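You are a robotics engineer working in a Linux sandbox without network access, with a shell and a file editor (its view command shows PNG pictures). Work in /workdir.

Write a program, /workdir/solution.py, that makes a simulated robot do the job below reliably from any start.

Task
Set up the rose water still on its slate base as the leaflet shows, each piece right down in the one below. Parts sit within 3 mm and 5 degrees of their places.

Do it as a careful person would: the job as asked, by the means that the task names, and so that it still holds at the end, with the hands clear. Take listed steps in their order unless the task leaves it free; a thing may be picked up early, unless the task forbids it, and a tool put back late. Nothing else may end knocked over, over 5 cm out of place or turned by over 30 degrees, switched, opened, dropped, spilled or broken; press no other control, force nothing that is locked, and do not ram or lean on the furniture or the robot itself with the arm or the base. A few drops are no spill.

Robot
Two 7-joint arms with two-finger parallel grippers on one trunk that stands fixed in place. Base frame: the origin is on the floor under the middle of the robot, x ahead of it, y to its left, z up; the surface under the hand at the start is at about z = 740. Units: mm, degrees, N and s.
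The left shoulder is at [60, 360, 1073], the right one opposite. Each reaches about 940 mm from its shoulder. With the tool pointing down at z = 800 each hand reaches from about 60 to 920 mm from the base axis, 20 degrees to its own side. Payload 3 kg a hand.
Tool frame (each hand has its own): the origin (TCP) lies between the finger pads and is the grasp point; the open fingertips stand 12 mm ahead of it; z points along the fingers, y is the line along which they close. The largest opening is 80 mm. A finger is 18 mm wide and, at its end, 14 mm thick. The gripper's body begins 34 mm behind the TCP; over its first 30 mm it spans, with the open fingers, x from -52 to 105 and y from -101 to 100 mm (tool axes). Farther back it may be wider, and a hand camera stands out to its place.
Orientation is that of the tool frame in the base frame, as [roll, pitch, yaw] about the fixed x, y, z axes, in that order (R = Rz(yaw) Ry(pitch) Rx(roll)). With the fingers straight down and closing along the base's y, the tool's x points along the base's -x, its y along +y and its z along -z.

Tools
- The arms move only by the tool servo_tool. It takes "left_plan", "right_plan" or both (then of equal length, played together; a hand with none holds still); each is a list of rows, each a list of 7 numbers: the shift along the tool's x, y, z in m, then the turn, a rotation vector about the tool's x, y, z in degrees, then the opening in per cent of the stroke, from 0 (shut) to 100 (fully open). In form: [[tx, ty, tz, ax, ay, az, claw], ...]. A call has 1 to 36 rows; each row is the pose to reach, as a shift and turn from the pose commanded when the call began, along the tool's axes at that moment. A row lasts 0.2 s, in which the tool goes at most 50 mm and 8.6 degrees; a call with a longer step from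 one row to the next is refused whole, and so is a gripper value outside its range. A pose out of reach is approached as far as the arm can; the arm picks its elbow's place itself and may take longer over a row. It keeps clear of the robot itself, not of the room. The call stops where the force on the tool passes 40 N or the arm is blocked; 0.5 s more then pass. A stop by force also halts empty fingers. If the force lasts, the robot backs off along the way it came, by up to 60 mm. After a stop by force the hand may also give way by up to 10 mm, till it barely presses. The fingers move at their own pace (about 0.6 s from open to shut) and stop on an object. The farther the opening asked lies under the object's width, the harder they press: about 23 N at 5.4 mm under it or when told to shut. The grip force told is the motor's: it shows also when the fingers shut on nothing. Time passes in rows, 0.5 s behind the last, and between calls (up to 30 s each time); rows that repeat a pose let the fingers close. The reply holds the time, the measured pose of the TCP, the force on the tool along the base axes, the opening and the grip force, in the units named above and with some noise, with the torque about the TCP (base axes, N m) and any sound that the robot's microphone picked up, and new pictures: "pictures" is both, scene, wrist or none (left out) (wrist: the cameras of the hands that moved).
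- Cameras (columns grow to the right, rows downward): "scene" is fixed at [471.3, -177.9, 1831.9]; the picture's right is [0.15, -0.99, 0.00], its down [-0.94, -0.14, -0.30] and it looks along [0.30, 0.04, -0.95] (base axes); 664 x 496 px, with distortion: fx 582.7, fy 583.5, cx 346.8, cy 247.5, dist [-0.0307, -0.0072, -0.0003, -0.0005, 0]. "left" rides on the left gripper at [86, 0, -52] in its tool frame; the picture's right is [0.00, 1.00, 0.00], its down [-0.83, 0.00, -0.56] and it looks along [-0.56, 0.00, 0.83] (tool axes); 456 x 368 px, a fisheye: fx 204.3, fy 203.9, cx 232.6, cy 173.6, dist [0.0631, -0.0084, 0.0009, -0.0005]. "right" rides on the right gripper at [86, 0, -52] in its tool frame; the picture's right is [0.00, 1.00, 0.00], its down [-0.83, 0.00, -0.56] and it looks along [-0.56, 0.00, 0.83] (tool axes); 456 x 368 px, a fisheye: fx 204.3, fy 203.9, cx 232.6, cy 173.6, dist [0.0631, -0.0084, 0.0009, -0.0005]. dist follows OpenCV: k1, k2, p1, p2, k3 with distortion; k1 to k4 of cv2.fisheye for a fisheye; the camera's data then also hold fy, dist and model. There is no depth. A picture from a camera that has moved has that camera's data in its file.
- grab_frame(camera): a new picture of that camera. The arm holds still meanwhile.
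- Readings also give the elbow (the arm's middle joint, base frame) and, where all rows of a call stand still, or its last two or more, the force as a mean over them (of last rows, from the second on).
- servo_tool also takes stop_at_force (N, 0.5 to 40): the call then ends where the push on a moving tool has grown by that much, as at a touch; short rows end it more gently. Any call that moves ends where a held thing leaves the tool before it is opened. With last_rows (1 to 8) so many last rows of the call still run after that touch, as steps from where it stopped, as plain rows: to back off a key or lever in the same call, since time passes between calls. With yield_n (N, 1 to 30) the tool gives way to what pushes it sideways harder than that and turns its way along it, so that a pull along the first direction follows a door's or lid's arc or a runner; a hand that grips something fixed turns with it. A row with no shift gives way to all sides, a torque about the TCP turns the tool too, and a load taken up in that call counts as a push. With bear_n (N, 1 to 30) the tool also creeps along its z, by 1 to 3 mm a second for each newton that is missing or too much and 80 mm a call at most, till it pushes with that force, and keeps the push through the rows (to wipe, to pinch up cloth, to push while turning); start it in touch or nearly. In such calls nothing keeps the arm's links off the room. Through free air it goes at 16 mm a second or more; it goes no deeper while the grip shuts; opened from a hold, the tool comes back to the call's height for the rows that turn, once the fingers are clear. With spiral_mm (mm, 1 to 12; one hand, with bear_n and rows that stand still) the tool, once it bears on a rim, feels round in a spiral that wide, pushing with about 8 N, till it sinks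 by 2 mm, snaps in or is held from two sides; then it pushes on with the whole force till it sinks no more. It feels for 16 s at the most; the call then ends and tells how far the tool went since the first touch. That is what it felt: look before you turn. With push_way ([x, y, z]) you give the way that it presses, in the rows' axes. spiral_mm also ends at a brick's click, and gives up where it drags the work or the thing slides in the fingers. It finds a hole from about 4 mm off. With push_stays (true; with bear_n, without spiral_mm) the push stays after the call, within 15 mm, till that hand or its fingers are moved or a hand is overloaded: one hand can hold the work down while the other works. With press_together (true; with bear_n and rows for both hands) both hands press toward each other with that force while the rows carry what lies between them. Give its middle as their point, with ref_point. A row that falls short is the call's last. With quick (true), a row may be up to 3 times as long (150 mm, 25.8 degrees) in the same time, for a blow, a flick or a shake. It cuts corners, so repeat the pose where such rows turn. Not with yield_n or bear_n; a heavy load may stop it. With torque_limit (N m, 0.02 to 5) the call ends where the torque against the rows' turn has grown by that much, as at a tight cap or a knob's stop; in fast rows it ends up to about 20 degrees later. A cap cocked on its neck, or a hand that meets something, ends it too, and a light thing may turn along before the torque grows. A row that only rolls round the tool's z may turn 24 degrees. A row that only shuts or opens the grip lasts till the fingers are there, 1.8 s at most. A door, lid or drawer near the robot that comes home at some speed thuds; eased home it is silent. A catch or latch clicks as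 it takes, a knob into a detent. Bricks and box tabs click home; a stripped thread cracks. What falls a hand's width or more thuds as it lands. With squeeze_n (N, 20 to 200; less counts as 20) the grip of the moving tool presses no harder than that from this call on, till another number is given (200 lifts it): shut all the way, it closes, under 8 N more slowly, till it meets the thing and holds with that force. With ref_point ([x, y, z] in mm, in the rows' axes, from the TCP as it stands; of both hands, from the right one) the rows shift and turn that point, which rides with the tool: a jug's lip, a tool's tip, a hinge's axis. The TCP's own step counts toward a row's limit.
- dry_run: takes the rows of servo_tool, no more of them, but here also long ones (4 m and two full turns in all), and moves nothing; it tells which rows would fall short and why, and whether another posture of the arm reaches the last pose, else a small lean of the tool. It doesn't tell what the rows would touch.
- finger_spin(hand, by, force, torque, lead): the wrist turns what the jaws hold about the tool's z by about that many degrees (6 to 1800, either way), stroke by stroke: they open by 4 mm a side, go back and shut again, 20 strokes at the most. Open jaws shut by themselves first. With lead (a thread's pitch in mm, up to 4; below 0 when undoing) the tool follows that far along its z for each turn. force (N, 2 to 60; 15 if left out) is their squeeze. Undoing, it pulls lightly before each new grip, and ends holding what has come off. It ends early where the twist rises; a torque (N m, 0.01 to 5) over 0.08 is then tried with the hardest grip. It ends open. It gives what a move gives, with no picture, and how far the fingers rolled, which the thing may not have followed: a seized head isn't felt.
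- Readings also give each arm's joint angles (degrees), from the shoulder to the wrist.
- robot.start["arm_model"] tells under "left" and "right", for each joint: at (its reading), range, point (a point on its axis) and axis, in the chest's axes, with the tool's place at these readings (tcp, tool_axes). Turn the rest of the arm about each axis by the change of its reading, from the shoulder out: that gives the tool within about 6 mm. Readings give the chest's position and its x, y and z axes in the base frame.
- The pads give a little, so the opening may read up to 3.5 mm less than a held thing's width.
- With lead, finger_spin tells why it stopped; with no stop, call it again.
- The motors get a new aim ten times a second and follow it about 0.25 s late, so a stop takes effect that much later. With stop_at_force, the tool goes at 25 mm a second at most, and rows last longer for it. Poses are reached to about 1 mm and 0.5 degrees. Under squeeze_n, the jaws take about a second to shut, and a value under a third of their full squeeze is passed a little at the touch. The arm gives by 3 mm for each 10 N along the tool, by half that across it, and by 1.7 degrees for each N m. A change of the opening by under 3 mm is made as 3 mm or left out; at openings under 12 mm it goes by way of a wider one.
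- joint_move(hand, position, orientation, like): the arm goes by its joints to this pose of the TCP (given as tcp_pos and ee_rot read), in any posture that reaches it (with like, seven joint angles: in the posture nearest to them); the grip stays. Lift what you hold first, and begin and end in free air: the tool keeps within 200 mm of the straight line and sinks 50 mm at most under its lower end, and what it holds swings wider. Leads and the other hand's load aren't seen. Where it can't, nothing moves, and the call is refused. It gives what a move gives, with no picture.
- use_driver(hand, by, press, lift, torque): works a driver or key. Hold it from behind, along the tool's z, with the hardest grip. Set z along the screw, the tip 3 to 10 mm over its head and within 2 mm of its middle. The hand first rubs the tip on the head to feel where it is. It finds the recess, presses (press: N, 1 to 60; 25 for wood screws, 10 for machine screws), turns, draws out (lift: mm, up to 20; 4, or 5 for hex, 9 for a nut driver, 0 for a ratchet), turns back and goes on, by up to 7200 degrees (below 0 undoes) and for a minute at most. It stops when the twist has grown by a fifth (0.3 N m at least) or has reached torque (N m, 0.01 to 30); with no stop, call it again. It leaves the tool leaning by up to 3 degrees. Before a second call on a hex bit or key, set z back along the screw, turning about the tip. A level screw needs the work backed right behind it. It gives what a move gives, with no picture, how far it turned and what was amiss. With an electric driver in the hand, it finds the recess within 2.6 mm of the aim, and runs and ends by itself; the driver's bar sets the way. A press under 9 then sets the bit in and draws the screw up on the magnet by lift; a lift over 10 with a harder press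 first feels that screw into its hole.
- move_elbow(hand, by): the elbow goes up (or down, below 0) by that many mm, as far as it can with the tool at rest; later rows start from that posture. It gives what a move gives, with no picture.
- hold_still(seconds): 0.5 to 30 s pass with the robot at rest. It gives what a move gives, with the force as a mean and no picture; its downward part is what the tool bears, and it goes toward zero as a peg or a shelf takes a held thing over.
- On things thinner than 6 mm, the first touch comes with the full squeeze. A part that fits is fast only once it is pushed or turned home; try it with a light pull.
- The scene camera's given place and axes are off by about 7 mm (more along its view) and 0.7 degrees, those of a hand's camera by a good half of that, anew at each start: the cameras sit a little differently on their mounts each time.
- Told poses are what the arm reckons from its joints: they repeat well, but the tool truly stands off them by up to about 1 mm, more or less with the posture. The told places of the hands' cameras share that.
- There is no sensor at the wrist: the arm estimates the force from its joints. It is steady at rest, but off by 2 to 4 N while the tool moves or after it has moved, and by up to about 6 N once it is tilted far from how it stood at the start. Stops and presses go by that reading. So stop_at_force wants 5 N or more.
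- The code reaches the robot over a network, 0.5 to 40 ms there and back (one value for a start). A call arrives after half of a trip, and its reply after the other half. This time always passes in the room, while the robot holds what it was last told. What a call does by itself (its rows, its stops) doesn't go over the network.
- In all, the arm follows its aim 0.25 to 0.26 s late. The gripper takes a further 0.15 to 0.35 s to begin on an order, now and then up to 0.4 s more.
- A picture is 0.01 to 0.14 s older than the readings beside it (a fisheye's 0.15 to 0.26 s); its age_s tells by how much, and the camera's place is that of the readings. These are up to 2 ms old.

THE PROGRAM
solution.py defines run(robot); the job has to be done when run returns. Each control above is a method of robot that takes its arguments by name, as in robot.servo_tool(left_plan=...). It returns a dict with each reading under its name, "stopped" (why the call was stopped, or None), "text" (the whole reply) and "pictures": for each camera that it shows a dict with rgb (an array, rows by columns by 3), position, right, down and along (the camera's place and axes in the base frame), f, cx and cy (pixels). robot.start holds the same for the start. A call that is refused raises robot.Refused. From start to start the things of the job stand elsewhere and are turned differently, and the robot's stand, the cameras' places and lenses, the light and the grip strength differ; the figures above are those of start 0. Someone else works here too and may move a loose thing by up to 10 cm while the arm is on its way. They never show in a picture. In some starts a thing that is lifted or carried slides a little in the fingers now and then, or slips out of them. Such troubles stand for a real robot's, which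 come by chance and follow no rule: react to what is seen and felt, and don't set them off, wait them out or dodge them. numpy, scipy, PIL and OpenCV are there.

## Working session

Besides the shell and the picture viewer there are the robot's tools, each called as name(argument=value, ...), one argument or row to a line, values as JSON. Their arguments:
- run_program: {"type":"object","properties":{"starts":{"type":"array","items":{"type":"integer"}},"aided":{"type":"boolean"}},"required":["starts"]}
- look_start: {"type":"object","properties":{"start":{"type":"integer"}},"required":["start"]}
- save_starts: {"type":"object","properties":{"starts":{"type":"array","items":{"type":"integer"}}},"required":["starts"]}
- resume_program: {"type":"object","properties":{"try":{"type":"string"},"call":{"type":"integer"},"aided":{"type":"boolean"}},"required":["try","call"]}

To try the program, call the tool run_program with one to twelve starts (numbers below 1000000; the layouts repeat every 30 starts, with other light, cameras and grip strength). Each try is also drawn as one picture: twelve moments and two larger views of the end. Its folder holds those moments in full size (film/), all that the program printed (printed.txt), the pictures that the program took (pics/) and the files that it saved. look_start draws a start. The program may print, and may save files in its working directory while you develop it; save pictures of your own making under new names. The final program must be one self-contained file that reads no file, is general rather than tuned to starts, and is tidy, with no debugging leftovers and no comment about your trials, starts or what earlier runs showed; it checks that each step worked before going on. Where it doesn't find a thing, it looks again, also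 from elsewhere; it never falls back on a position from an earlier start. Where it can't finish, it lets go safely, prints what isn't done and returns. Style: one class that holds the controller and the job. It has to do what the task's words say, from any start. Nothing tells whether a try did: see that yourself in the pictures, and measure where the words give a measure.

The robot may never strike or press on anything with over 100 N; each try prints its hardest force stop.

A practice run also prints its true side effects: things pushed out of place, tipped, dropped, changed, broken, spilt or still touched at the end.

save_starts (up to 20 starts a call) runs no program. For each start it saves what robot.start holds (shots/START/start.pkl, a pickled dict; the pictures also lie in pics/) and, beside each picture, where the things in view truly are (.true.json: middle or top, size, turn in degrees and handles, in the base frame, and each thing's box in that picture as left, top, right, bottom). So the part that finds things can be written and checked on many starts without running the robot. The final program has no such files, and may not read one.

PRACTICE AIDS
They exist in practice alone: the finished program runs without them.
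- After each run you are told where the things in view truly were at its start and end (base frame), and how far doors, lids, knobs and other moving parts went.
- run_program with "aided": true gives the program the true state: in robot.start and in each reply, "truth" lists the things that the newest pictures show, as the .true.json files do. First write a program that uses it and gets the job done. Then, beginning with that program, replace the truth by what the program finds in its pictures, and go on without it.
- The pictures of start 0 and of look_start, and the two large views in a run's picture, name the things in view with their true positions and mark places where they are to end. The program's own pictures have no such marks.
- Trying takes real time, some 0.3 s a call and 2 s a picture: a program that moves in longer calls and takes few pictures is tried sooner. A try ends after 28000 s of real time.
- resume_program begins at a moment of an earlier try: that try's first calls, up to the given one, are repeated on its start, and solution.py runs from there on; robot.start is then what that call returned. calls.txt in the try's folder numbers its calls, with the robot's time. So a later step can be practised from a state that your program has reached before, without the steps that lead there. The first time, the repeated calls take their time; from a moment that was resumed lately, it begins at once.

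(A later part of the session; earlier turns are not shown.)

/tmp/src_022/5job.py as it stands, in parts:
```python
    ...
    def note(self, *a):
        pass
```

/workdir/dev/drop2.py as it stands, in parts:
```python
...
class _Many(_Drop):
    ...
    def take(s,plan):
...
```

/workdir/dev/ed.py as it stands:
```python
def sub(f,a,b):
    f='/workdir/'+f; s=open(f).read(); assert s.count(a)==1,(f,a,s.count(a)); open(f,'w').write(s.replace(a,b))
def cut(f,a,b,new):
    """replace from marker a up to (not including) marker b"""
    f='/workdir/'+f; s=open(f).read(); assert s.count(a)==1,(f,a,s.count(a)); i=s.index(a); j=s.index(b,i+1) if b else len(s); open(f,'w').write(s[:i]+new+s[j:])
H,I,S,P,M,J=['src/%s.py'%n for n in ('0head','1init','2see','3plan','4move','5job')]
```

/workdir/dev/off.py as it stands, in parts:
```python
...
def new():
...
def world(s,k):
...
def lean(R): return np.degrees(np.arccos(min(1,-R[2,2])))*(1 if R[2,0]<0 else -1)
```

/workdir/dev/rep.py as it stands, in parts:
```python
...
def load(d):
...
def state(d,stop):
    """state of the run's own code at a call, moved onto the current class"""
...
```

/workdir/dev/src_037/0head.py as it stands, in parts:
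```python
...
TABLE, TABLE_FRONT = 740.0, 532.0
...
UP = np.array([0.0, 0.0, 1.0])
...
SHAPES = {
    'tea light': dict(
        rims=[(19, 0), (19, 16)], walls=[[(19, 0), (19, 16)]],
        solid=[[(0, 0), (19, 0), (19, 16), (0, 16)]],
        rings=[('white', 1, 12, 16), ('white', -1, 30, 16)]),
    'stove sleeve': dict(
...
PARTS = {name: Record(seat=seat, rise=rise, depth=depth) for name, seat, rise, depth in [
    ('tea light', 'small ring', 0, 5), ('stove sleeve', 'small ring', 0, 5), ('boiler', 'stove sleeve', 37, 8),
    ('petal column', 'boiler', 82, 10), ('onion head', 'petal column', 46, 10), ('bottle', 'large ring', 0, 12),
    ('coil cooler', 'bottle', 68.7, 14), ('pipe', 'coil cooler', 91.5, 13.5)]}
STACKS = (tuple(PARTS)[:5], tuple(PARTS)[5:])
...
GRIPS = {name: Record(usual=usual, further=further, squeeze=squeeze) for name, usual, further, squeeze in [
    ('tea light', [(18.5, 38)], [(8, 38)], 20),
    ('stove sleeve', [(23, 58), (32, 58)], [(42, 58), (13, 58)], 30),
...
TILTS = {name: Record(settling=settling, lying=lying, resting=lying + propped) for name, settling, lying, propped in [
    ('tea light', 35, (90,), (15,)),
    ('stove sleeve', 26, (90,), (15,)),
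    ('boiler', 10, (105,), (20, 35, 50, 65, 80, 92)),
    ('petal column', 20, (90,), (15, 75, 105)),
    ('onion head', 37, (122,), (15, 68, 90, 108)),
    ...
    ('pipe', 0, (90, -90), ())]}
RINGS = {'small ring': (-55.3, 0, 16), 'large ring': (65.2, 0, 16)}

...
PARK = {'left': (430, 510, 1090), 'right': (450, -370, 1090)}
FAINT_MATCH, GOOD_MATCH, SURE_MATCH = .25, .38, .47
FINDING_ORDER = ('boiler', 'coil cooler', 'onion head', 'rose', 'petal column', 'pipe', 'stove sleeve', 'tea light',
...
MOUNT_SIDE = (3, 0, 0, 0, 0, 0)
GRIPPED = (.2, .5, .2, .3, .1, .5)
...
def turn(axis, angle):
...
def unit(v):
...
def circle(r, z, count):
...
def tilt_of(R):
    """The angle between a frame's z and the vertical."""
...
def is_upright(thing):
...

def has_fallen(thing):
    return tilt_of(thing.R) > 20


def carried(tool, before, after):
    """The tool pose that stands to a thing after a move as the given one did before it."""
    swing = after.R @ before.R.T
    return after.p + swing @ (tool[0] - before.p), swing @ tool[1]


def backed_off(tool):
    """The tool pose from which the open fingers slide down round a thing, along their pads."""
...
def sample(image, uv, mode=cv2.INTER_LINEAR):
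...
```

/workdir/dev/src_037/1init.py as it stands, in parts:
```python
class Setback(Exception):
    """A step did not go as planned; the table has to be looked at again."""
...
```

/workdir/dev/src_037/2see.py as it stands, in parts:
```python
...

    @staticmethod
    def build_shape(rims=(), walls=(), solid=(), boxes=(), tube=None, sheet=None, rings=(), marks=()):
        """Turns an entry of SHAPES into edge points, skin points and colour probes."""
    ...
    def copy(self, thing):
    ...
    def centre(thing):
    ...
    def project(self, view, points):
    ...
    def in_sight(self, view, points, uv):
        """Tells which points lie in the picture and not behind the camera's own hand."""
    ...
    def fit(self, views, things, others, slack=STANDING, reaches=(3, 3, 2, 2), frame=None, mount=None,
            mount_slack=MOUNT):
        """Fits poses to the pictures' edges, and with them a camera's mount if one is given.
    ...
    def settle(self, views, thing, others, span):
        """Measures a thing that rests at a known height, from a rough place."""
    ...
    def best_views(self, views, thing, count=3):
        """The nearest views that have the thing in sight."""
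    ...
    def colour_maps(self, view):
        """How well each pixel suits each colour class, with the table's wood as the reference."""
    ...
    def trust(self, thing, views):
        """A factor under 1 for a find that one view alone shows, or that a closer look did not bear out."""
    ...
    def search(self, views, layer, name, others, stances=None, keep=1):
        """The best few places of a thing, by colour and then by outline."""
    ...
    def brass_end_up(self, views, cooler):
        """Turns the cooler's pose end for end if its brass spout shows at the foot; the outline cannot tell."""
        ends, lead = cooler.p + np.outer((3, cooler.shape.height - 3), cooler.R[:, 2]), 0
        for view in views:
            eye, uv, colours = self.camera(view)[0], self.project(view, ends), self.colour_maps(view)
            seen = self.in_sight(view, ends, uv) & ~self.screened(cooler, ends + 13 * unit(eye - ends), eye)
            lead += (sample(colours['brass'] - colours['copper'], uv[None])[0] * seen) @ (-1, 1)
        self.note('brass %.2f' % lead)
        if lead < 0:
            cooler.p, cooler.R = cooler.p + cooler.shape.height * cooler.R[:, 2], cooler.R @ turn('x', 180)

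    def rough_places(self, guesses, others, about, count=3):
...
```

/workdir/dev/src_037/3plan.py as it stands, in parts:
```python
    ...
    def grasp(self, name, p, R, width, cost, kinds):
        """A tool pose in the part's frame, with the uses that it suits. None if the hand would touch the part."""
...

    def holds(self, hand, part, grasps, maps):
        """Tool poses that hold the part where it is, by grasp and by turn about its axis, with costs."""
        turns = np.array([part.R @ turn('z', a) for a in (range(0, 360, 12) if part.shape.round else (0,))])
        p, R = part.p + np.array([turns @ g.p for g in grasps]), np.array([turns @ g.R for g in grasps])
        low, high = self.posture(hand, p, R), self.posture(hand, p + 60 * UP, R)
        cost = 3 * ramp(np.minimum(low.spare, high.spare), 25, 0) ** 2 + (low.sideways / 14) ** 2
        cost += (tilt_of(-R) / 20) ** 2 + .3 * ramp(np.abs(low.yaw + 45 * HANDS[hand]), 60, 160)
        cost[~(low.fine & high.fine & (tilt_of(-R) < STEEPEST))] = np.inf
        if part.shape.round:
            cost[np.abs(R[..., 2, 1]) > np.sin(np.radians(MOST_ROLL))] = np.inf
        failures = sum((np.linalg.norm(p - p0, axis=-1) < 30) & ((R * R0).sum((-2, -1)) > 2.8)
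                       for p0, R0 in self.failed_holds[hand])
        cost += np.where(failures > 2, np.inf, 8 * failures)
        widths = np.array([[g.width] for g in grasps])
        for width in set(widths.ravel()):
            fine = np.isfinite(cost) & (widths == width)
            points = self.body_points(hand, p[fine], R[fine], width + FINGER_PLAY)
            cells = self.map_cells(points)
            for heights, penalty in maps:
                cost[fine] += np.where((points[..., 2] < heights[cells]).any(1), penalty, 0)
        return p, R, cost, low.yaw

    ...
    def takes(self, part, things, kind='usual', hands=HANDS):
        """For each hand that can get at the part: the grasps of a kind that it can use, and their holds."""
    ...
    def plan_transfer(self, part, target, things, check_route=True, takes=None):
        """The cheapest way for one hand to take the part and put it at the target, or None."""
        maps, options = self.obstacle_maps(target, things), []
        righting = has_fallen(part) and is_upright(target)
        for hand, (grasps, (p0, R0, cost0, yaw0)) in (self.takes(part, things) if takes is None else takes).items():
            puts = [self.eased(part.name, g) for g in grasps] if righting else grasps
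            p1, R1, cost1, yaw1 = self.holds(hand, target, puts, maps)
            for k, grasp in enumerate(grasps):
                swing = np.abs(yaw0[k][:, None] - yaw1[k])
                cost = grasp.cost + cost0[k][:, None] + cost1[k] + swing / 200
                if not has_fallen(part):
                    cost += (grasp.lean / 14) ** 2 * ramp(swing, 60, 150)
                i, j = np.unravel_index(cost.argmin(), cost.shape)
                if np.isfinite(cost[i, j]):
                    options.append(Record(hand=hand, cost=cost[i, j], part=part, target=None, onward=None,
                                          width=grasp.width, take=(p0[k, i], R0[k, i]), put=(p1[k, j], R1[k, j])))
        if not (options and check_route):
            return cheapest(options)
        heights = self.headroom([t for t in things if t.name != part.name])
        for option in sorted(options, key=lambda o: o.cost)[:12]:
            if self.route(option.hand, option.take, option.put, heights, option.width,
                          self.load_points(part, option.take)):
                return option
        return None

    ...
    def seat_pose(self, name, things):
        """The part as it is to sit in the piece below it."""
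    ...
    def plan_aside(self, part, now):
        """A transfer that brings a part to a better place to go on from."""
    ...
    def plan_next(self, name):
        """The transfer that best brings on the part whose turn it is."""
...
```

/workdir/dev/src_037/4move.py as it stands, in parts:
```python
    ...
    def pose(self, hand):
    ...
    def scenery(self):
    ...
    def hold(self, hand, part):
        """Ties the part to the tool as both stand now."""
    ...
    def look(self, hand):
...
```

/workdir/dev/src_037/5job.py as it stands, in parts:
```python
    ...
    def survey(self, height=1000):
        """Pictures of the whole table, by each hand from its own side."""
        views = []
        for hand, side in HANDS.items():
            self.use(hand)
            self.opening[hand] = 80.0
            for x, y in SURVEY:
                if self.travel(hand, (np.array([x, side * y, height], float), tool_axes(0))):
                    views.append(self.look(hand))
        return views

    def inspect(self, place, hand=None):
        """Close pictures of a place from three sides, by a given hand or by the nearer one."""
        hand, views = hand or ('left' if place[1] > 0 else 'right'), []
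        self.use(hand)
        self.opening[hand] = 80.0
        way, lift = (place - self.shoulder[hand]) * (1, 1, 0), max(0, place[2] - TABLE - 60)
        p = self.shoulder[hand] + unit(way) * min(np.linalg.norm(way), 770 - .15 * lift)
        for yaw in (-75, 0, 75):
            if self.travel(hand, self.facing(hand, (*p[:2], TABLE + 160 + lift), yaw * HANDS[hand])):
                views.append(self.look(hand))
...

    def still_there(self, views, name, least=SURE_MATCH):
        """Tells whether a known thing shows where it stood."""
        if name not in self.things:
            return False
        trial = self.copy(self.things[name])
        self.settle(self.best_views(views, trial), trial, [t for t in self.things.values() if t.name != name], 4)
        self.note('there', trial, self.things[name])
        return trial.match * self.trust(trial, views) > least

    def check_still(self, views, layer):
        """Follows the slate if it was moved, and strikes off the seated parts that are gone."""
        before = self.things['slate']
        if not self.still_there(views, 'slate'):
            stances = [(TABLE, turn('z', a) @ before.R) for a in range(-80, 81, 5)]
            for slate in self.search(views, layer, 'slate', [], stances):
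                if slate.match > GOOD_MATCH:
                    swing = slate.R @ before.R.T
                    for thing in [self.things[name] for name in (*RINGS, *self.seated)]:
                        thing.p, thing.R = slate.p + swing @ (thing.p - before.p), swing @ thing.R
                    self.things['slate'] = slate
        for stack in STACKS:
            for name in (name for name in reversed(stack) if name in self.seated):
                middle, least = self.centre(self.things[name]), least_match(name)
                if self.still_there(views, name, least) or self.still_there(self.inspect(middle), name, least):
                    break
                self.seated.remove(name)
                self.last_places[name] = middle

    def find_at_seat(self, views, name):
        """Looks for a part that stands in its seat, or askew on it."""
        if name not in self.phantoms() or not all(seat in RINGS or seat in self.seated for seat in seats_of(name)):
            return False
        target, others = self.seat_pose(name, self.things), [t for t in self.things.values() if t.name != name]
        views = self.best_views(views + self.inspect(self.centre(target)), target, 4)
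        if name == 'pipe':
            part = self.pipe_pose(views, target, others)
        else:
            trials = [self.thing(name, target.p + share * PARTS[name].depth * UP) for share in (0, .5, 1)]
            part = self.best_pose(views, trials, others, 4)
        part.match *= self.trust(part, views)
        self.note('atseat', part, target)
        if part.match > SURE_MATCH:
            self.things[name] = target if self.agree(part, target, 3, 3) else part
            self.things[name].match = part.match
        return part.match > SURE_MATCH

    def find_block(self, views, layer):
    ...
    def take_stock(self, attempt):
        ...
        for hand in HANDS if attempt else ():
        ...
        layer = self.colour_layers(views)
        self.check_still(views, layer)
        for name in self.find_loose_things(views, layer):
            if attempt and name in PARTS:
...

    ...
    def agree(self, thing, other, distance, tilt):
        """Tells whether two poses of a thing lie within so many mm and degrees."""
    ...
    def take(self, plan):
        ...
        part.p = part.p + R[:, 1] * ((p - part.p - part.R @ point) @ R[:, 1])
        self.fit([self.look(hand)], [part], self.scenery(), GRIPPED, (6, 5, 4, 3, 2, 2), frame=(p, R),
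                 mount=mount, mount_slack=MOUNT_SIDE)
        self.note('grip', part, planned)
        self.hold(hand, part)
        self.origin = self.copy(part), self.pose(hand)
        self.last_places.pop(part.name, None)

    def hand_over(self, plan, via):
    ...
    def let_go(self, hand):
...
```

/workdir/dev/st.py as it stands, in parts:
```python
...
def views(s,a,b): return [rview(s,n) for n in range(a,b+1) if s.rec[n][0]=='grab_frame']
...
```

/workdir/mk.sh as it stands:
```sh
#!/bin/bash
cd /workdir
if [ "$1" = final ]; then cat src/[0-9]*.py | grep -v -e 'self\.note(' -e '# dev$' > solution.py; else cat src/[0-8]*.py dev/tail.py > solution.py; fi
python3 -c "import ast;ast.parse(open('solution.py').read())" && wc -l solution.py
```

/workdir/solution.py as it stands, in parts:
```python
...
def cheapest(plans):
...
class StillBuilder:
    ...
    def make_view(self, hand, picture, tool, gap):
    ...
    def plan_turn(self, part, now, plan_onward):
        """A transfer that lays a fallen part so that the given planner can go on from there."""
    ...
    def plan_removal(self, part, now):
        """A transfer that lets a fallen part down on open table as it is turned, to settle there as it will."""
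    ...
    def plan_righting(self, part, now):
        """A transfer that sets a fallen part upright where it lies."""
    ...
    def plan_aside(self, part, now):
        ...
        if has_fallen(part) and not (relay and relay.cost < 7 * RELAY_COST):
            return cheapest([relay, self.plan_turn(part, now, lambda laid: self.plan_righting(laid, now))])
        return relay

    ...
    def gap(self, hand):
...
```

```bash
cd /workdir && cat > dev/e40.py <<'E'
from ed import *
sub(H,"('tea light', [(18.5, 38)], [(8, 38)], 20),","('tea light', [(18.5, 38)], [(8, 38), (1.5, 38)], 20),")
sub(H,'''def has_fallen(thing):
    return tilt_of(thing.R) > 20
''','''def has_fallen(thing):
    return tilt_of(thing.R) > 20


def is_upturned(thing):
    return thing.shape.round and tilt_of(thing.R) > 150


def turn_end_for_end(thing):
    thing.p, thing.R = thing.p + thing.shape.height * thing.R[:, 2], thing.R @ turn('x', 180)
''')
sub(H,"FAINT_MATCH, GOOD_MATCH, SURE_MATCH = .25, .38, .47","FAINT_MATCH, GOOD_MATCH, SURE_MATCH, FULL_MATCH = .25, .38, .47, .7")
sub(S,"            cooler.p, cooler.R = cooler.p + cooler.shape.height * cooler.R[:, 2], cooler.R @ turn('x', 180)\n",
'''            turn_end_for_end(cooler)

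    def probe(self, view, image, thing, points):
        """An image's values at points that are given in a thing's frame; 0 for those out of sight."""
        points = thing.p + points @ thing.R.T
        uv = self.project(view, points)
        return sample(image, uv[None])[0] * self.in_sight(view, points, uv)

    def shows_white_top(self, views, light):
        """Tells the tea light from the empty ring, whose edges are much the same."""
        top = circle(12, light.shape.height, 8)
        return any(self.probe(view, self.colour_maps(view)['white'], light, top).mean() > .5 for view in views)

    def shows_wick(self, views, light):
        """Tells the tea light's top from its smooth underside, in close views."""
        middle = np.vstack([circle(r, light.shape.height + z, 16) for r in range(4) for z in (0, 2)])
        return any(self.probe(view, view.tensor[..., ::2].sum(2), light, middle).max() > .36 for view in views)
''')
cut(P,'''    @staticmethod
    def eased(''','    def holds(','''    def eased(self, name, grasp, upturned):
        """The grasp as it stands when the part is let go while still tipped on an edge.

        From there a fallen part drops onto its foot, and an upturned one onto its side.
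        """
        side = np.sign(grasp.R[0, 2])
        edge = np.array([side * SHAPES[name]['rims'][0][0], 0, self.shapes[name].height * upturned])
        most = SETTLING_ON_SIDE if upturned else TILTS[name].settling
        tip = turn('y', side * np.clip(grasp.lean - 90 * upturned - 26, 0, most))
        return Record(p=edge + tip @ (grasp.p - edge), R=tip @ grasp.R, width=grasp.width)

''')
sub(H,"RINGS = {'small","SETTLING_ON_SIDE = 18\nRINGS = {'small")
sub(P,"righting = has_fallen(part) and is_upright(target)","righting = has_fallen(part) and (is_upright(target) or is_upturned(part) and not is_upturned(target))")
sub(P,"[self.eased(part.name, g) for g in grasps]","[self.eased(part.name, g, is_upturned(part)) for g in grasps]")
cut(J,'    def still_there(','        for stack in STACKS:\n            for name in (name for name in reversed','''    def likeness(self, views, name):
        """How well the views show a known thing where it stood."""
        trial = self.copy(self.things[name])
        self.settle(self.best_views(views, trial), trial, [t for t in self.things.values() if t.name != name], 4)
        self.note('there', trial, self.things[name])
        return trial.match * self.trust(trial, views)

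    def still_there(self, views, name, least=SURE_MATCH):
        return name in self.things and self.likeness(views, name) > least

    def follow_slate(self, views, layer):
        """Follows the slate if it was moved. Slid along its length, it still matches in part where it stood."""
        before, match = self.things['slate'], self.likeness(views, 'slate')
        stances = [(TABLE, turn('z', a) @ before.R) for a in range(-80, 81, 5)]
        for slate in self.search(views, layer, 'slate', [], stances) if match < FULL_MATCH else ():
            self.note('slate?', slate, before)
            if slate.match > max(GOOD_MATCH, match + .04):
                swing = slate.R @ before.R.T
                for thing in [self.things[name] for name in (*RINGS, *self.seated)]:
                    thing.p, thing.R = slate.p + swing @ (thing.p - before.p), swing @ thing.R
                self.things['slate'] = slate

    def check_still(self, views):
        """Strikes off the seated parts that are gone."""
''')
sub(J,"        self.check_still(views, layer)\n","        self.follow_slate(views, layer)\n        self.check_still(views)\n")
sub(J,'''        if part.match > SURE_MATCH:
            self.things[name] = target if self.agree(part, target, 3, 3) else part
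            self.things[name].match = part.match
        return part.match > SURE_MATCH
''','''        sunk = part.shape.round and part.p[2] < target.p[2] - 4
        if part.match < SURE_MATCH or sunk or name == 'tea light' and not self.shows_white_top(views, part):
            return False
        self.things[name] = target if self.agree(part, target, 3, 3) else part
        self.things[name].match = part.match
        return True
''')
sub(J,'''        self.fit([self.look(hand)], [part], self.scenery(), GRIPPED, (6, 5, 4, 3, 2, 2), frame=(p, R),
                 mount=mount, mount_slack=MOUNT_SIDE)
        self.note('grip', part, planned)
        self.hold(hand, part)
        self.origin = self.copy(part), self.pose(hand)
        self.last_places.pop(part.name, None)
''','''        views.append(self.look(hand))
        self.fit(views[2:], [part], self.scenery(), GRIPPED, (6, 5, 4, 3, 2, 2), frame=(p, R),
                 mount=mount, mount_slack=MOUNT_SIDE)
        self.note('grip', part, planned)
        self.hold(hand, part)
        self.origin = self.copy(part), self.pose(hand)
        strayed = self.last_places.pop(part.name, None) is not None
        if strayed and part.name == 'tea light' and not has_fallen(part) and not self.shows_wick(views[1:], part):
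            self.let_go(hand)
            turn_end_for_end(part)
            raise Setback('the tea light lies upside down')
''')
E
cd dev && python3 e40.py && cd .. && ./mk.sh && cat > dev/u1.py <<'E'
from off import *
for k in (2,9,15,21,5,27):
    s=new(); s.things=world(s,k); t=s.things['tea light']
    for pos in (t.p.copy(), s.things['small ring'].p.copy(), s.things['small ring'].p+[-44,0,0]):
        t.p,t.R=np.array(pos,float),np.eye(3); turn_end_for_end(t); t0=time.time()
        out=[]
        for step in range(4):
            plan=s.plan_next('tea light')
            if not plan: out.append('NONE'); break
            out.append('%s c%.1f lean %.0f->%.0f %s'%(plan.hand,plan.cost,lean(plan.take[1]),lean(plan.put[1]),'' if not plan.target else '%s t%.0f'%(s.centre(plan.target).round(),tilt_of(plan.target.R))))
            if not plan.target: break
            plan.part.p,plan.part.R=plan.target.p,plan.target.R
        print(k,pos.round(),'%.0fs'%(time.time()-t0),' | '.join(out),flush=True)
E
cd dev && timeout 550 python3 u1.py
```

```text
2049 solution.py
2 [611.  99. 740.] 12s right c31.7 lean -42->31 [ 640. -340.  759.] t90 | right c14.2 lean 8->-49 [ 640. -340.  748.] t0 | right c3.7 lean -24->-24 
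2 [770. 104. 756.] 9s right c55.5 lean -42->31 [ 580. -300.  759.] t90 | right c12.3 lean -31->26 [ 580. -220.  748.] t0 | left c1.1 lean 6->6 
2 [726. 104. 756.] 9s right c30.1 lean 30->-42 [ 580. -300.  759.] t90 | right c14.4 lean 8->-49 [ 640. -340.  748.] t0 | right c3.7 lean -24->-24 
9 [667.  21. 740.] 10s right c53.6 lean 24->-48 [ 660. -400.  759.] t90 | right c12.2 lean 25->-31 [ 660. -400.  748.] t0 | right c1.8 lean 18->18 
9 [776.  65. 756.] 11s right c57.6 lean -42->31 [ 600. -340.  759.] t90 | right c12.3 lean 8->-49 [ 600. -340.  748.] t0 | right c1.8 lean 18->18 
9 [732.  65. 756.] 10s right c25.2 lean 36->-36 [ 600. -340.  759.] t90 | right c12.2 lean 25->-31 [ 600. -340.  748.] t0 | right c1.8 lean 18->18 
15 [668.  46. 740.] 10s right c39.6 lean 24->-48 [ 620. -420.  759.] t90 | right c16.6 lean 8->-49 [ 620. -420.  748.] t0 | right c0.1 lean -0->-0 
15 [779. -53. 756.] 6s NONE
15 [735. -53. 756.] 9s right c59.9 lean 24->-48 [ 620. -420.  759.] t90 | right c16.6 lean 8->-49 [ 620. -420.  748.] t0 | right c0.1 lean -0->-0 
21 [623. 177. 740.] 10s right c27.6 lean -42->31 [600. 160. 759.] t90 | left c13.0 lean 19->-37 [600. 160. 748.] t0 | left c0.0 lean -0->-0 
21 [787. 119. 756.] 7s NONE
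21 [743. 119. 756.] 10s right c30.9 lean 30->-42 [600. 160. 759.] t90 | right c12.9 lean 8->-49 [580. 240. 748.] t0 | left c0.2 lean -0->-0 
5 [550. 161. 740.] 11s right c26.7 lean 24->-48 [ 580. -260.  759.] t90 | right c11.0 lean 25->-31 [ 580. -260.  748.] t0 | left c0.8 lean 12->12 
5 [710. 146. 756.] 10s right c55.6 lean -42->31 [ 580. -260.  759.] t90 | right c11.6 lean -31->26 [ 580. -280.  748.] t0 | right c1.3 lean 12->12 
5 [666. 146. 756.] 9s right c24.2 lean 36->-36 [ 580. -260.  759.] t90 | right c11.0 lean 25->-31 [ 580. -260.  748.] t0 | left c0.8 lean 12->12 
27 [608. 167. 740.] 12s right c22.8 lean -42->31 [580.  40. 759.] t90 | right c10.2 lean -31->26 [580.  40. 748.] t0 | left c0.0 lean -0->-0 
27 [749.  43. 756.] 6s NONE
27 [705.  43. 756.] 9s right c23.7 lean 36->-36 [580.   0. 759.] t90 | right c10.2 lean 25->-31 [580.   0. 748.] t0 | left c0.0 lean -0->-0 
```

```bash
cd /workdir && cat > dev/e41.py <<'E'
from ed import *
sub(P,'''            return cheapest([relay, self.plan_turn(part, now, lambda laid: self.plan_righting(laid, now))])
''','''            return (cheapest([relay, self.plan_turn(part, now, lambda laid: self.plan_righting(laid, now))])
                    or self.plan_removal(part, now))
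''')
E
cd dev && python3 e41.py && cd .. && cat > dev/flip.py <<'E'
class _End(Exception): pass
class _Flip(_Dbg):
    def take(s,plan):
        if not hasattr(s,'_once') and plan.part.name=='tea light': s._once=1; s.last_places['tea light']=s.centre(plan.part)
        super().take(plan)
    def look(s,hand):
        r=s.robot.grab_frame(camera=hand)
        for t in r.get('truth') or []:
            if t['name']=='tea light':
                k=(tuple(t['centre']),t['tilt'])
                if k!=getattr(s,'_k',None): s._k=k; s.note('truth %s tilt %s'%(t['centre'],t['tilt']))
        return s.make_view(hand,r['pictures'][hand],s.pose(hand),s.gap(hand))
    def transfer(s,plan):
        super().transfer(plan)
        if 'tea light' in s.seated: s.look(plan.hand); raise _End()
    def run(s):
        try: super().run()
        except _End: print('ok')
_Dbg=_Flip
E
./mk.sh && cat dev/flip.py >> solution.py; sed -n 44,56p runs/038_start9/calls.txt | cut -c1-120; sed -n 46,52p runs/038_start2/calls.txt | cut -c1-120;  sed -n 202,208p runs/038_start2/calls.txt | cut -c1-120
```

```text
2050 solution.py
44 74.5 s servo_tool
45 74.5 s grab_frame
46 76.2 s servo_tool
47 78.2 s servo_tool
48 79.7 s servo_tool
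49 83.4 s servo_tool
50 84.7 s joint_move
51 85.8 s joint_move
52 87.7 s servo_tool
53 90.2 s servo_tool
54 90.2 s grab_frame
55 91.9 s servo_tool
56 91.9 s grab_frame
46 77.4 s grab_frame
47 79.2 s servo_tool
48 81.5 s servo_tool
49 83.1 s servo_tool
50 87.5 s servo_tool
51 90.6 s servo_tool
52 90.7 s grab_frame
202 346.0 s servo_tool
203 346.0 s grab_frame
204 347.2 s servo_tool
205 348.7 s servo_tool
206 353.4 s servo_tool
207 356.7 s servo_tool
208 356.8 s grab_frame
```

resume_program(
  try="038_start9",
  call=53,
  aided=true,
)

```text
start 9: the program ran to its end; ended at 408 s after 185 calls; force stops 0; side effects: none; picture: runs/039_start9/film.png
truly, at the start (base frame, mm): slate base middle [776.0, 10.0, 754.0], turned -90.0 degrees; tea light middle [667.0, 21.0, 748.0], turned -79.0 degrees; stove sleeve middle [622.0, 133.0, 762.0], turned -92.0 degrees; copper boiler middle [641.0, 381.0, 786.0], turned 104.0 degrees; petal column middle [630.0, 209.0, 768.0], turned -90.0 degrees; onion head middle [732.0, 247.0, 770.0], turned -105.0 degrees; rose water bottle middle [575.0, -36.0, 782.0], turned -149.0 degrees; coil cooler middle [833.0, -180.0, 792.0], turned -99.0 degrees; swan neck pipe middle [750.0, -218.0, 802.0], turned -98.0 degrees; cooler block middle [630.0, -185.0, 753.0], turned -90.0 degrees; name plate middle [660.0, 500.0, 765.0], turned -90.0 degrees; plate block middle [660.0, 500.0, 750.0], turned -90.0 degrees; rose head middle [651.0, 606.0, 788.0], turned -50.0 degrees; glass dome middle [800.0, 555.0, 822.0], turned -90.0 degrees; pipe rest middle [750.0, -218.0, 777.0], turned -98.0 degrees; rose block middle [650.0, 605.0, 755.0], turned -90.0 degrees
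truly, at the end (base frame, mm): slate base middle [776.0, 10.0, 754.0], turned -90.0 degrees; tea light middle [775.0, 65.0, 764.0], turned -79.0 degrees; stove sleeve middle [622.0, 133.0, 762.0], turned -92.0 degrees; copper boiler middle [641.0, 381.0, 786.0], turned 104.0 degrees; petal column middle [630.0, 209.0, 768.0], turned -90.0 degrees; onion head middle [732.0, 247.0, 770.0], turned -105.0 degrees; rose water bottle middle [642.0, -76.0, 783.0], turned -133.0 degrees; coil cooler middle [833.0, -180.0, 792.0], turned -99.0 degrees; swan neck pipe middle [750.0, -218.0, 802.0], turned -98.0 degrees; pipe rest middle [750.0, -218.0, 777.0], turned -98.0 degrees; cooler block middle [630.0, -185.0, 753.0], turned -90.0 degrees; leaflet middle [1068.0, -207.0, 873.0], turned -99.0 degrees; ribbon reel middle [1140.0, 215.0, 754.0], turned -50.0 degrees
Setback: the tea light lies upside down.
Setback: the tea light slipped out of the fingers.
ok
```

```bash
cd /workdir && grep -v -e ' there ' -e found runs/039_start9/log.txt | cut -c1-150
```

```text
  2/ 1   93s !! truth [650.0, 38.0, 748.0] tilt 180
 37/14  142s tea li plan   [649.3 36.8 740.0] left lean 0 cost 0.8 yaw -120->-120 
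 46/15  161s tea li hover  d[0.4 0.6 0.0] r[-0.0 0.0 0.0] m0.70 n82
 48/16  169s tea li low    d[-0.4 -1.4 0.0] r[-0.0 0.0 0.0] m0.55 n82
 50/17  171s !! truth [650.0, 37.0, 748.0] tilt 180
 50/17  171s tea li grip   d[0.3 0.1 0.0] r[-0.0 0.0 -0.0] m0.56 n46 at[650.1 37.4 740.0] gap 36.4 79.9 F 21 0
 52/17  174s !! the tea light lies upside down
 84/28  221s bottle close  [640.8 -75.8 741.7] m0.57 axis [-0.1 0.2 57.3]
 84/28  221s bottle fallen [640.8 -75.8 741.7] m0.57 axis [-0.1 0.2 57.3]
 84/28  221s tea li plan   [650.1 37.4 756.0] right lean 24 cost 30.9 yaw -34->27 [606.9 -336.0 759.0]
 86/29  234s tea li hover  d[-1.4 1.8 -0.4] r[0.1 -0.1 -0.0] m0.65 n83
 88/30  241s tea li low    d[1.5 -1.0 0.5] r[-0.3 0.3 -0.0] m0.62 n83
 90/31  243s !! truth [651.0, 38.0, 748.0] tilt 180
 90/31  243s tea li grip   d[-0.1 -0.1 0.0] r[0.0 -0.0 -0.0] m0.27 n48 at[648.6 39.1 755.6] gap 79.9 36.4 F 0 21
 93/32  250s !! truth [594.0, -343.0, 783.0] tilt 108
 93/32  250s tea li load   d[1.8 1.0 0.4] r[3.4 -6.0 -0.7] m0.51 n45
 97/32  260s tea li plan   [606.9 -336.0 759.0] right lean 25 cost 12.2 yaw 30->0 [600.0 -340.0 740.0]
101/33  268s !! truth [596.0, -341.0, 759.0] tilt 90
101/33  268s tea li hover  d[-3.8 -0.1 -0.4] r[0.1 -0.2 -0.4] m0.67 n84
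103/34  275s tea li low    d[0.2 0.7 0.6] r[-0.2 0.3 0.1] m0.83 n47
105/35  277s tea li grip   d[-0.1 0.1 0.0] r[0.0 -0.0 -0.0] m0.47 n34 at[603.1 -336.0 758.6] gap 79.9 36.7 F 0 21
108/36  282s !! truth [593.0, -341.0, 783.0] tilt 35
108/36  282s tea li load   d[0.9 0.2 0.8] r[-0.0 0.0 -0.0] m0.74 n33
112/36  291s tea li plan   [600.0 -340.0 740.0] right lean 18 cost 1.8 yaw 0->24 
116/37  296s !! truth [598.0, -343.0, 748.0] tilt 0
116/37  296s tea li hover  d[-0.9 -1.8 -0.0] r[-0.0 0.0 0.0] m0.74 n82
118/38  304s tea li low    d[0.8 -0.1 0.0] r[0.0 0.0 -0.0] m0.52 n82
120/39  305s tea li grip   d[-0.5 0.2 0.0] r[0.0 -0.0 -0.0] m0.75 n54 at[598.6 -341.6 740.0] gap 79.9 36.7 F 0 21
123/40  313s !! truth [799.0, 8.0, 800.0] tilt 0
125/41  315s !! truth [749.0, 120.0, 798.0] tilt 0
   call 126 stopped in row 5 (right hand): the held thing left the tool; the commanded pose is now the measured one
126/41  317s !! the tea light slipped out of the fingers
130/42  326s !! truth [757.0, 103.0, 767.0] tilt 10
154/52  359s tea li atseat d[-0.5 -0.5 0.6] r[-0.8 1.1 0.0] m0.55 n318
166/55  377s tea li close  [757.1 99.8 760.2] m0.79 axis [-4.1 10.9 56.1]
166/55  377s tea li fallen [757.1 99.8 760.2] m0.79 axis [-4.1 10.9 56.1]
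166/55  377s tea li plan   [757.1 99.8 760.2] left lean 6 cost 0.6 yaw -71->-96 
170/56  386s tea li hover  d[-0.2 0.4 -0.0] r[-0.2 -0.0 -0.0] m0.79 n80
172/57  393s tea li low    d[0.5 -0.1 0.4] r[-0.6 -0.6 0.1] m0.68 n82
174/58  394s !! truth [756.0, 102.0, 767.0] tilt 10
174/58  394s tea li grip   d[0.0 -0.0 0.0] r[-0.0 -0.0 0.0] m0.57 n47 at[756.9 100.1 760.2] gap 36.4 79.9 F 21 0
177/59  398s !! truth [714.0, 73.0, 799.0] tilt 2
179/60  400s !! truth [777.0, 64.0, 793.0] tilt 2
179/60  400s tea li load   d[-0.1 -0.8 -0.4] r[0.1 -0.0 0.0] m0.92 n47
179/60  400s small  seat   d[-0.9 -0.6 -0.0] r[-0.0 -0.0 0.0] m0.77 n147
181/60  405s tea li press  d[0.2 -0.5 0.6] r[-0.1 -0.3 0.0] m0.57 n47
184/61  408s !! truth [775.0, 65.0, 764.0] tilt 0
184/61  408s tea li placed d[0.4 0.4 0.7] r[0.1 -0.3 0.0] m0.84 n75 at[775.2 64.2 756.7]
cpu 37 {'left': [-2.9, 2.83, 5.7, -0.05, 0.01, 0.16], 'right': [4.33, 3.38, 6.46, -0.23, 0.06, -0.01]}
```

```bash
cd /workdir && grep -v -e ' there ' runs/038_start2/log.txt | grep -n -e petal -e '!!' | sed -n '18,60p' | cut -c1-150; ls runs/038_start2 runs/038_start2/film | head -30
```

```text
117:437/153  709s petal  found  [804.1 275.3 740.0] m0.61 axis [-0.0 0.0 57.3]
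118:437/153  709s petal  plan   [804.1 275.3 740.0] left lean 0 cost 0.0 yaw -36->-36 
119:442/154  719s petal  hover  d[1.1 0.3 -0.0] r[-0.0 -0.0 -0.0] m0.71 n302
120:444/155  726s petal  low    d[-1.2 -0.6 0.0] r[-0.0 -0.0 0.0] m0.67 n239
121:446/156  728s petal  grip   d[-0.2 1.1 0.0] r[0.0 -0.0 0.0] m0.67 n196 at[805.0 276.8 740.0] gap 57.5 80.0 F 27 0
122:448/156  732s !! test drop of the petal column at [750. 252. 810.]
123:452/157  740s !! truth petal column [745.0, 263.0, 768.0] tilt 0
124:469/164  759s petal  found  [746.0 264.3 740.0] m0.54 axis [0.0 0.0 57.3]
125:469/164  759s petal  plan   [746.0 264.3 740.0] left lean 0 cost 0.0 yaw -60->-60 
126:472/165  767s petal  hover  d[0.4 -1.1 -0.0] r[-0.0 -0.0 0.0] m0.69 n302
127:474/166  773s petal  low    d[-0.4 0.1 -0.0] r[-0.0 -0.0 0.0] m0.65 n239
128:476/167  775s petal  grip   d[0.3 0.0 0.0] r[0.0 -0.0 0.0] m0.65 n197 at[746.7 263.3 740.0] gap 56.9 80.0 F 27 0
129:478/167  781s !! test drop of the petal column at [810. 145. 916.]
130:484/168  790s !! truth petal column [870.0, 123.0, 770.0] tilt 90
131:510/178  826s petal  atseat d[-1.6 -0.3 9.3] r[-0.6 -0.3 0.0] m0.27 n1230
133:519/181  846s petal  close  [865.0 151.2 769.5] m0.62 axis [13.0 -55.8 0.8]
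134:519/181  846s petal  fallen [865.0 151.2 769.5] m0.62 axis [13.0 -55.8 0.8]
135:519/181  846s !! no way was found to move the petal column
136:550/192  898s petal  atseat d[-0.5 -0.2 8.4] r[-1.1 -1.3 0.0] m0.28 n1160
137:559/195  926s petal  close  [864.2 150.6 771.5] m0.52 axis [12.4 -55.9 1.3]
138:559/195  926s petal  close  [783.2 51.1 793.0] m0.35 axis [2.1 -55.4 -14.5]
139:559/195  926s petal  close  [771.2 148.3 780.2] m0.37 axis [56.6 8.3 3.2]
140:565/198  951s petal  close  [864.2 150.6 771.5] m0.52 axis [12.4 -55.9 1.3]
141:565/198  951s petal  close  [783.2 51.1 793.0] m0.35 axis [2.1 -55.4 -14.5]
142:565/198  951s petal  close  [771.2 148.3 780.2] m0.37 axis [56.6 8.3 3.2]
143:574/201  966s petal  close  [771.2 148.3 780.2] m0.37 axis [56.6 8.3 3.2]
144:574/201  966s petal  close  [733.3 -212.7 765.0] m0.31 axis [53.5 -12.0 16.8]
145:574/201  966s petal  close  [807.1 -146.8 765.8] m0.33 axis [-56.2 5.4 9.9]
146:574/201  966s petal  fallen [864.2 150.6 771.5] m0.52 axis [12.4 -55.9 1.3]
147:574/201  966s !! no way was found to move the petal column
148:603/212 1017s petal  atseat d[1.6 -2.0 -0.3] r[-0.7 -2.7 0.0] m0.29 n1152
149:612/215 1045s petal  close  [864.3 151.2 770.5] m0.45 axis [13.0 -55.8 0.5]
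150:612/215 1045s petal  close  [779.5 184.2 782.7] m0.33 axis [7.4 -55.9 10.1]
151:612/215 1045s petal  close  [785.8 47.5 787.1] m0.41 axis [52.9 8.3 20.4]
152:620/218 1070s petal  close  [865.3 150.8 769.0] m0.46 axis [12.3 -56.0 1.0]
153:620/218 1070s petal  close  [794.3 125.5 784.6] m0.39 axis [-8.9 56.6 -0.4]
154:620/218 1070s petal  close  [793.9 18.1 781.9] m0.35 axis [56.4 9.7 3.0]
155:629/221 1100s petal  close  [793.9 18.1 781.9] m0.35 axis [56.4 9.7 3.0]
156:629/221 1100s petal  close  [789.7 -218.5 782.4] m0.27 axis [-54.8 4.8 -16.2]
157:629/221 1100s petal  close  [802.0 -161.0 780.7] m0.28 axis [-56.4 3.9 -9.6]
158:629/221 1100s petal  fallen [865.3 150.8 769.0] m0.46 axis [12.3 -56.0 1.0]
159:629/221 1100s !! no way was found to move the petal column
160:659/232 1153s petal  atseat d[-1.4 -0.7 8.7] r[-1.8 0.4 0.0] m0.28 n1170
runs/038_start2:
calls.txt
film
film.png
log.txt
pics
printed.txt
rec.pkl
solution.py
world.pkl

runs/038_start2/film:
00_0s.png
01_49s.png
02_107s.png
03_185s.png
04_297s.png
05_472s.png
06_719s.png
07_889s.png
08_1120s.png
09_1400s.png
10_1756s.png
11_2160s.png
```

```bash
cd /workdir/dev && cat > p1.py <<'E'
from rep import *
s=state('/workdir/runs/038_start2',519)
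pickle.dump(({k:(t.name,t.p,t.R) for k,t in s.things.items()},s.seated,s.table_end),open('p1.pkl','wb'))
for k,t in s.things.items(): print(k,t.p.round(),round(tilt_of(t.R)))
print(s.seated)
E
python3 p1.py
```

```text
Traceback (most recent call last):
  File "/workdir/dev/p1.py", line 2, in <module>
    s=state('/workdir/runs/038_start2',519)
  File "/workdir/dev/rep.py", line 23, in state
    try: b.run()
         ~~~~~^^
  File "<string>", line 1968, in run
  File "<string>", line 1584, in take_stock
  File "<string>", line 1488, in check_still
  File "<string>", line 1482, in still_there
AttributeError: 'StillBuilder' object has no attribute 'note'. Did you mean: 'route'?
```

View /workdir/runs/038_start2/film/07_889s.png

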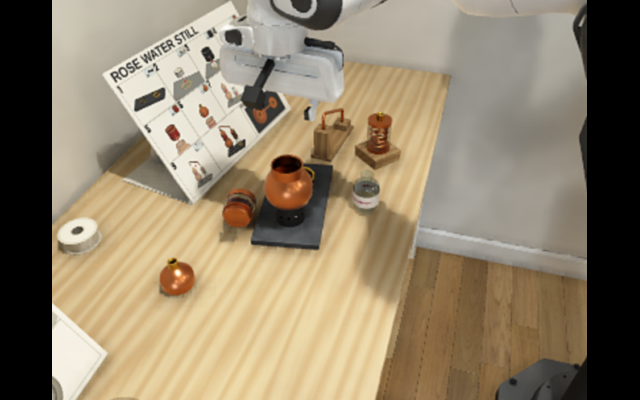

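```bash
cd /workdir/dev && cat > p2.py <<'E'
from off import *
def mk():
    s=new(); W,s.table_end=pickle.load(open('/workdir/runs/038_start2/world.pkl','rb'))
    s.things={k:s.thing(*v) for k,v in W.items()}
    for n in list(PARTS)[:3]: s.things[n]=s.seat_pose(n,s.things); s.seated.add(n)
    z=unit(np.array([13,-55.8,0.])); R=np.c_[UP,np.cross(z,UP),z]
    s.things['petal column']=s.thing('petal column',[865,151.2,769.5],R)
    return s
if __name__=='__main__':
    s=mk(); part=s.things['petal column']; now=list(s.things.values())
    for k,t in s.things.items(): print(k,t.p.round())
    for rm in ([],['boiler'],['boiler','stove sleeve','tea light'],list(PARTS)[:3]+['leaflet']):
        rest=[t for t in now if t.name not in rm]
        T=s.takes(part,rest,'any')
        print(rm,{h:[(round(g.lean*np.sign(g.R[0,2])),round(g.p[2]),np.round(c.min(),1)) for g,c in zip(v[0],v[1][2])] for h,v in T.items()})
        t0=time.time(); print('  aside',bool(s.plan_aside(part,rest)),round(time.time()-t0))
    print(s.plan_next('petal column'))
E
python3 p2.py | cut -c1-900
```

```text
slate [780.  50. 740.]
leaflet [953. -96. 740.]
other leaflet [956. 677. 740.]
small ring [772. 104. 756.]
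large ring [791. -14. 756.]
boiler [772. 104. 793.]
coil cooler [ 654. -163.  750.]
onion head [912. 307. 740.]
rose [662. 653. 740.]
petal column [865. 151. 770.]
pipe [ 769. -191.  752.]
pipe rest [ 769. -191.  740.]
stove sleeve [772. 104. 756.]
tea light [772. 104. 756.]
bottle [639.  14. 740.]
glass dome [805. 607. 740.]
cooler block [ 654. -164.  740.]
[] {}
  aside False 0
['boiler'] {}
  aside False 0
['boiler', 'stove sleeve', 'tea light'] {}
  aside False 0
['tea light', 'stove sleeve', 'boiler', 'leaflet'] {}
  aside False 0
None
```

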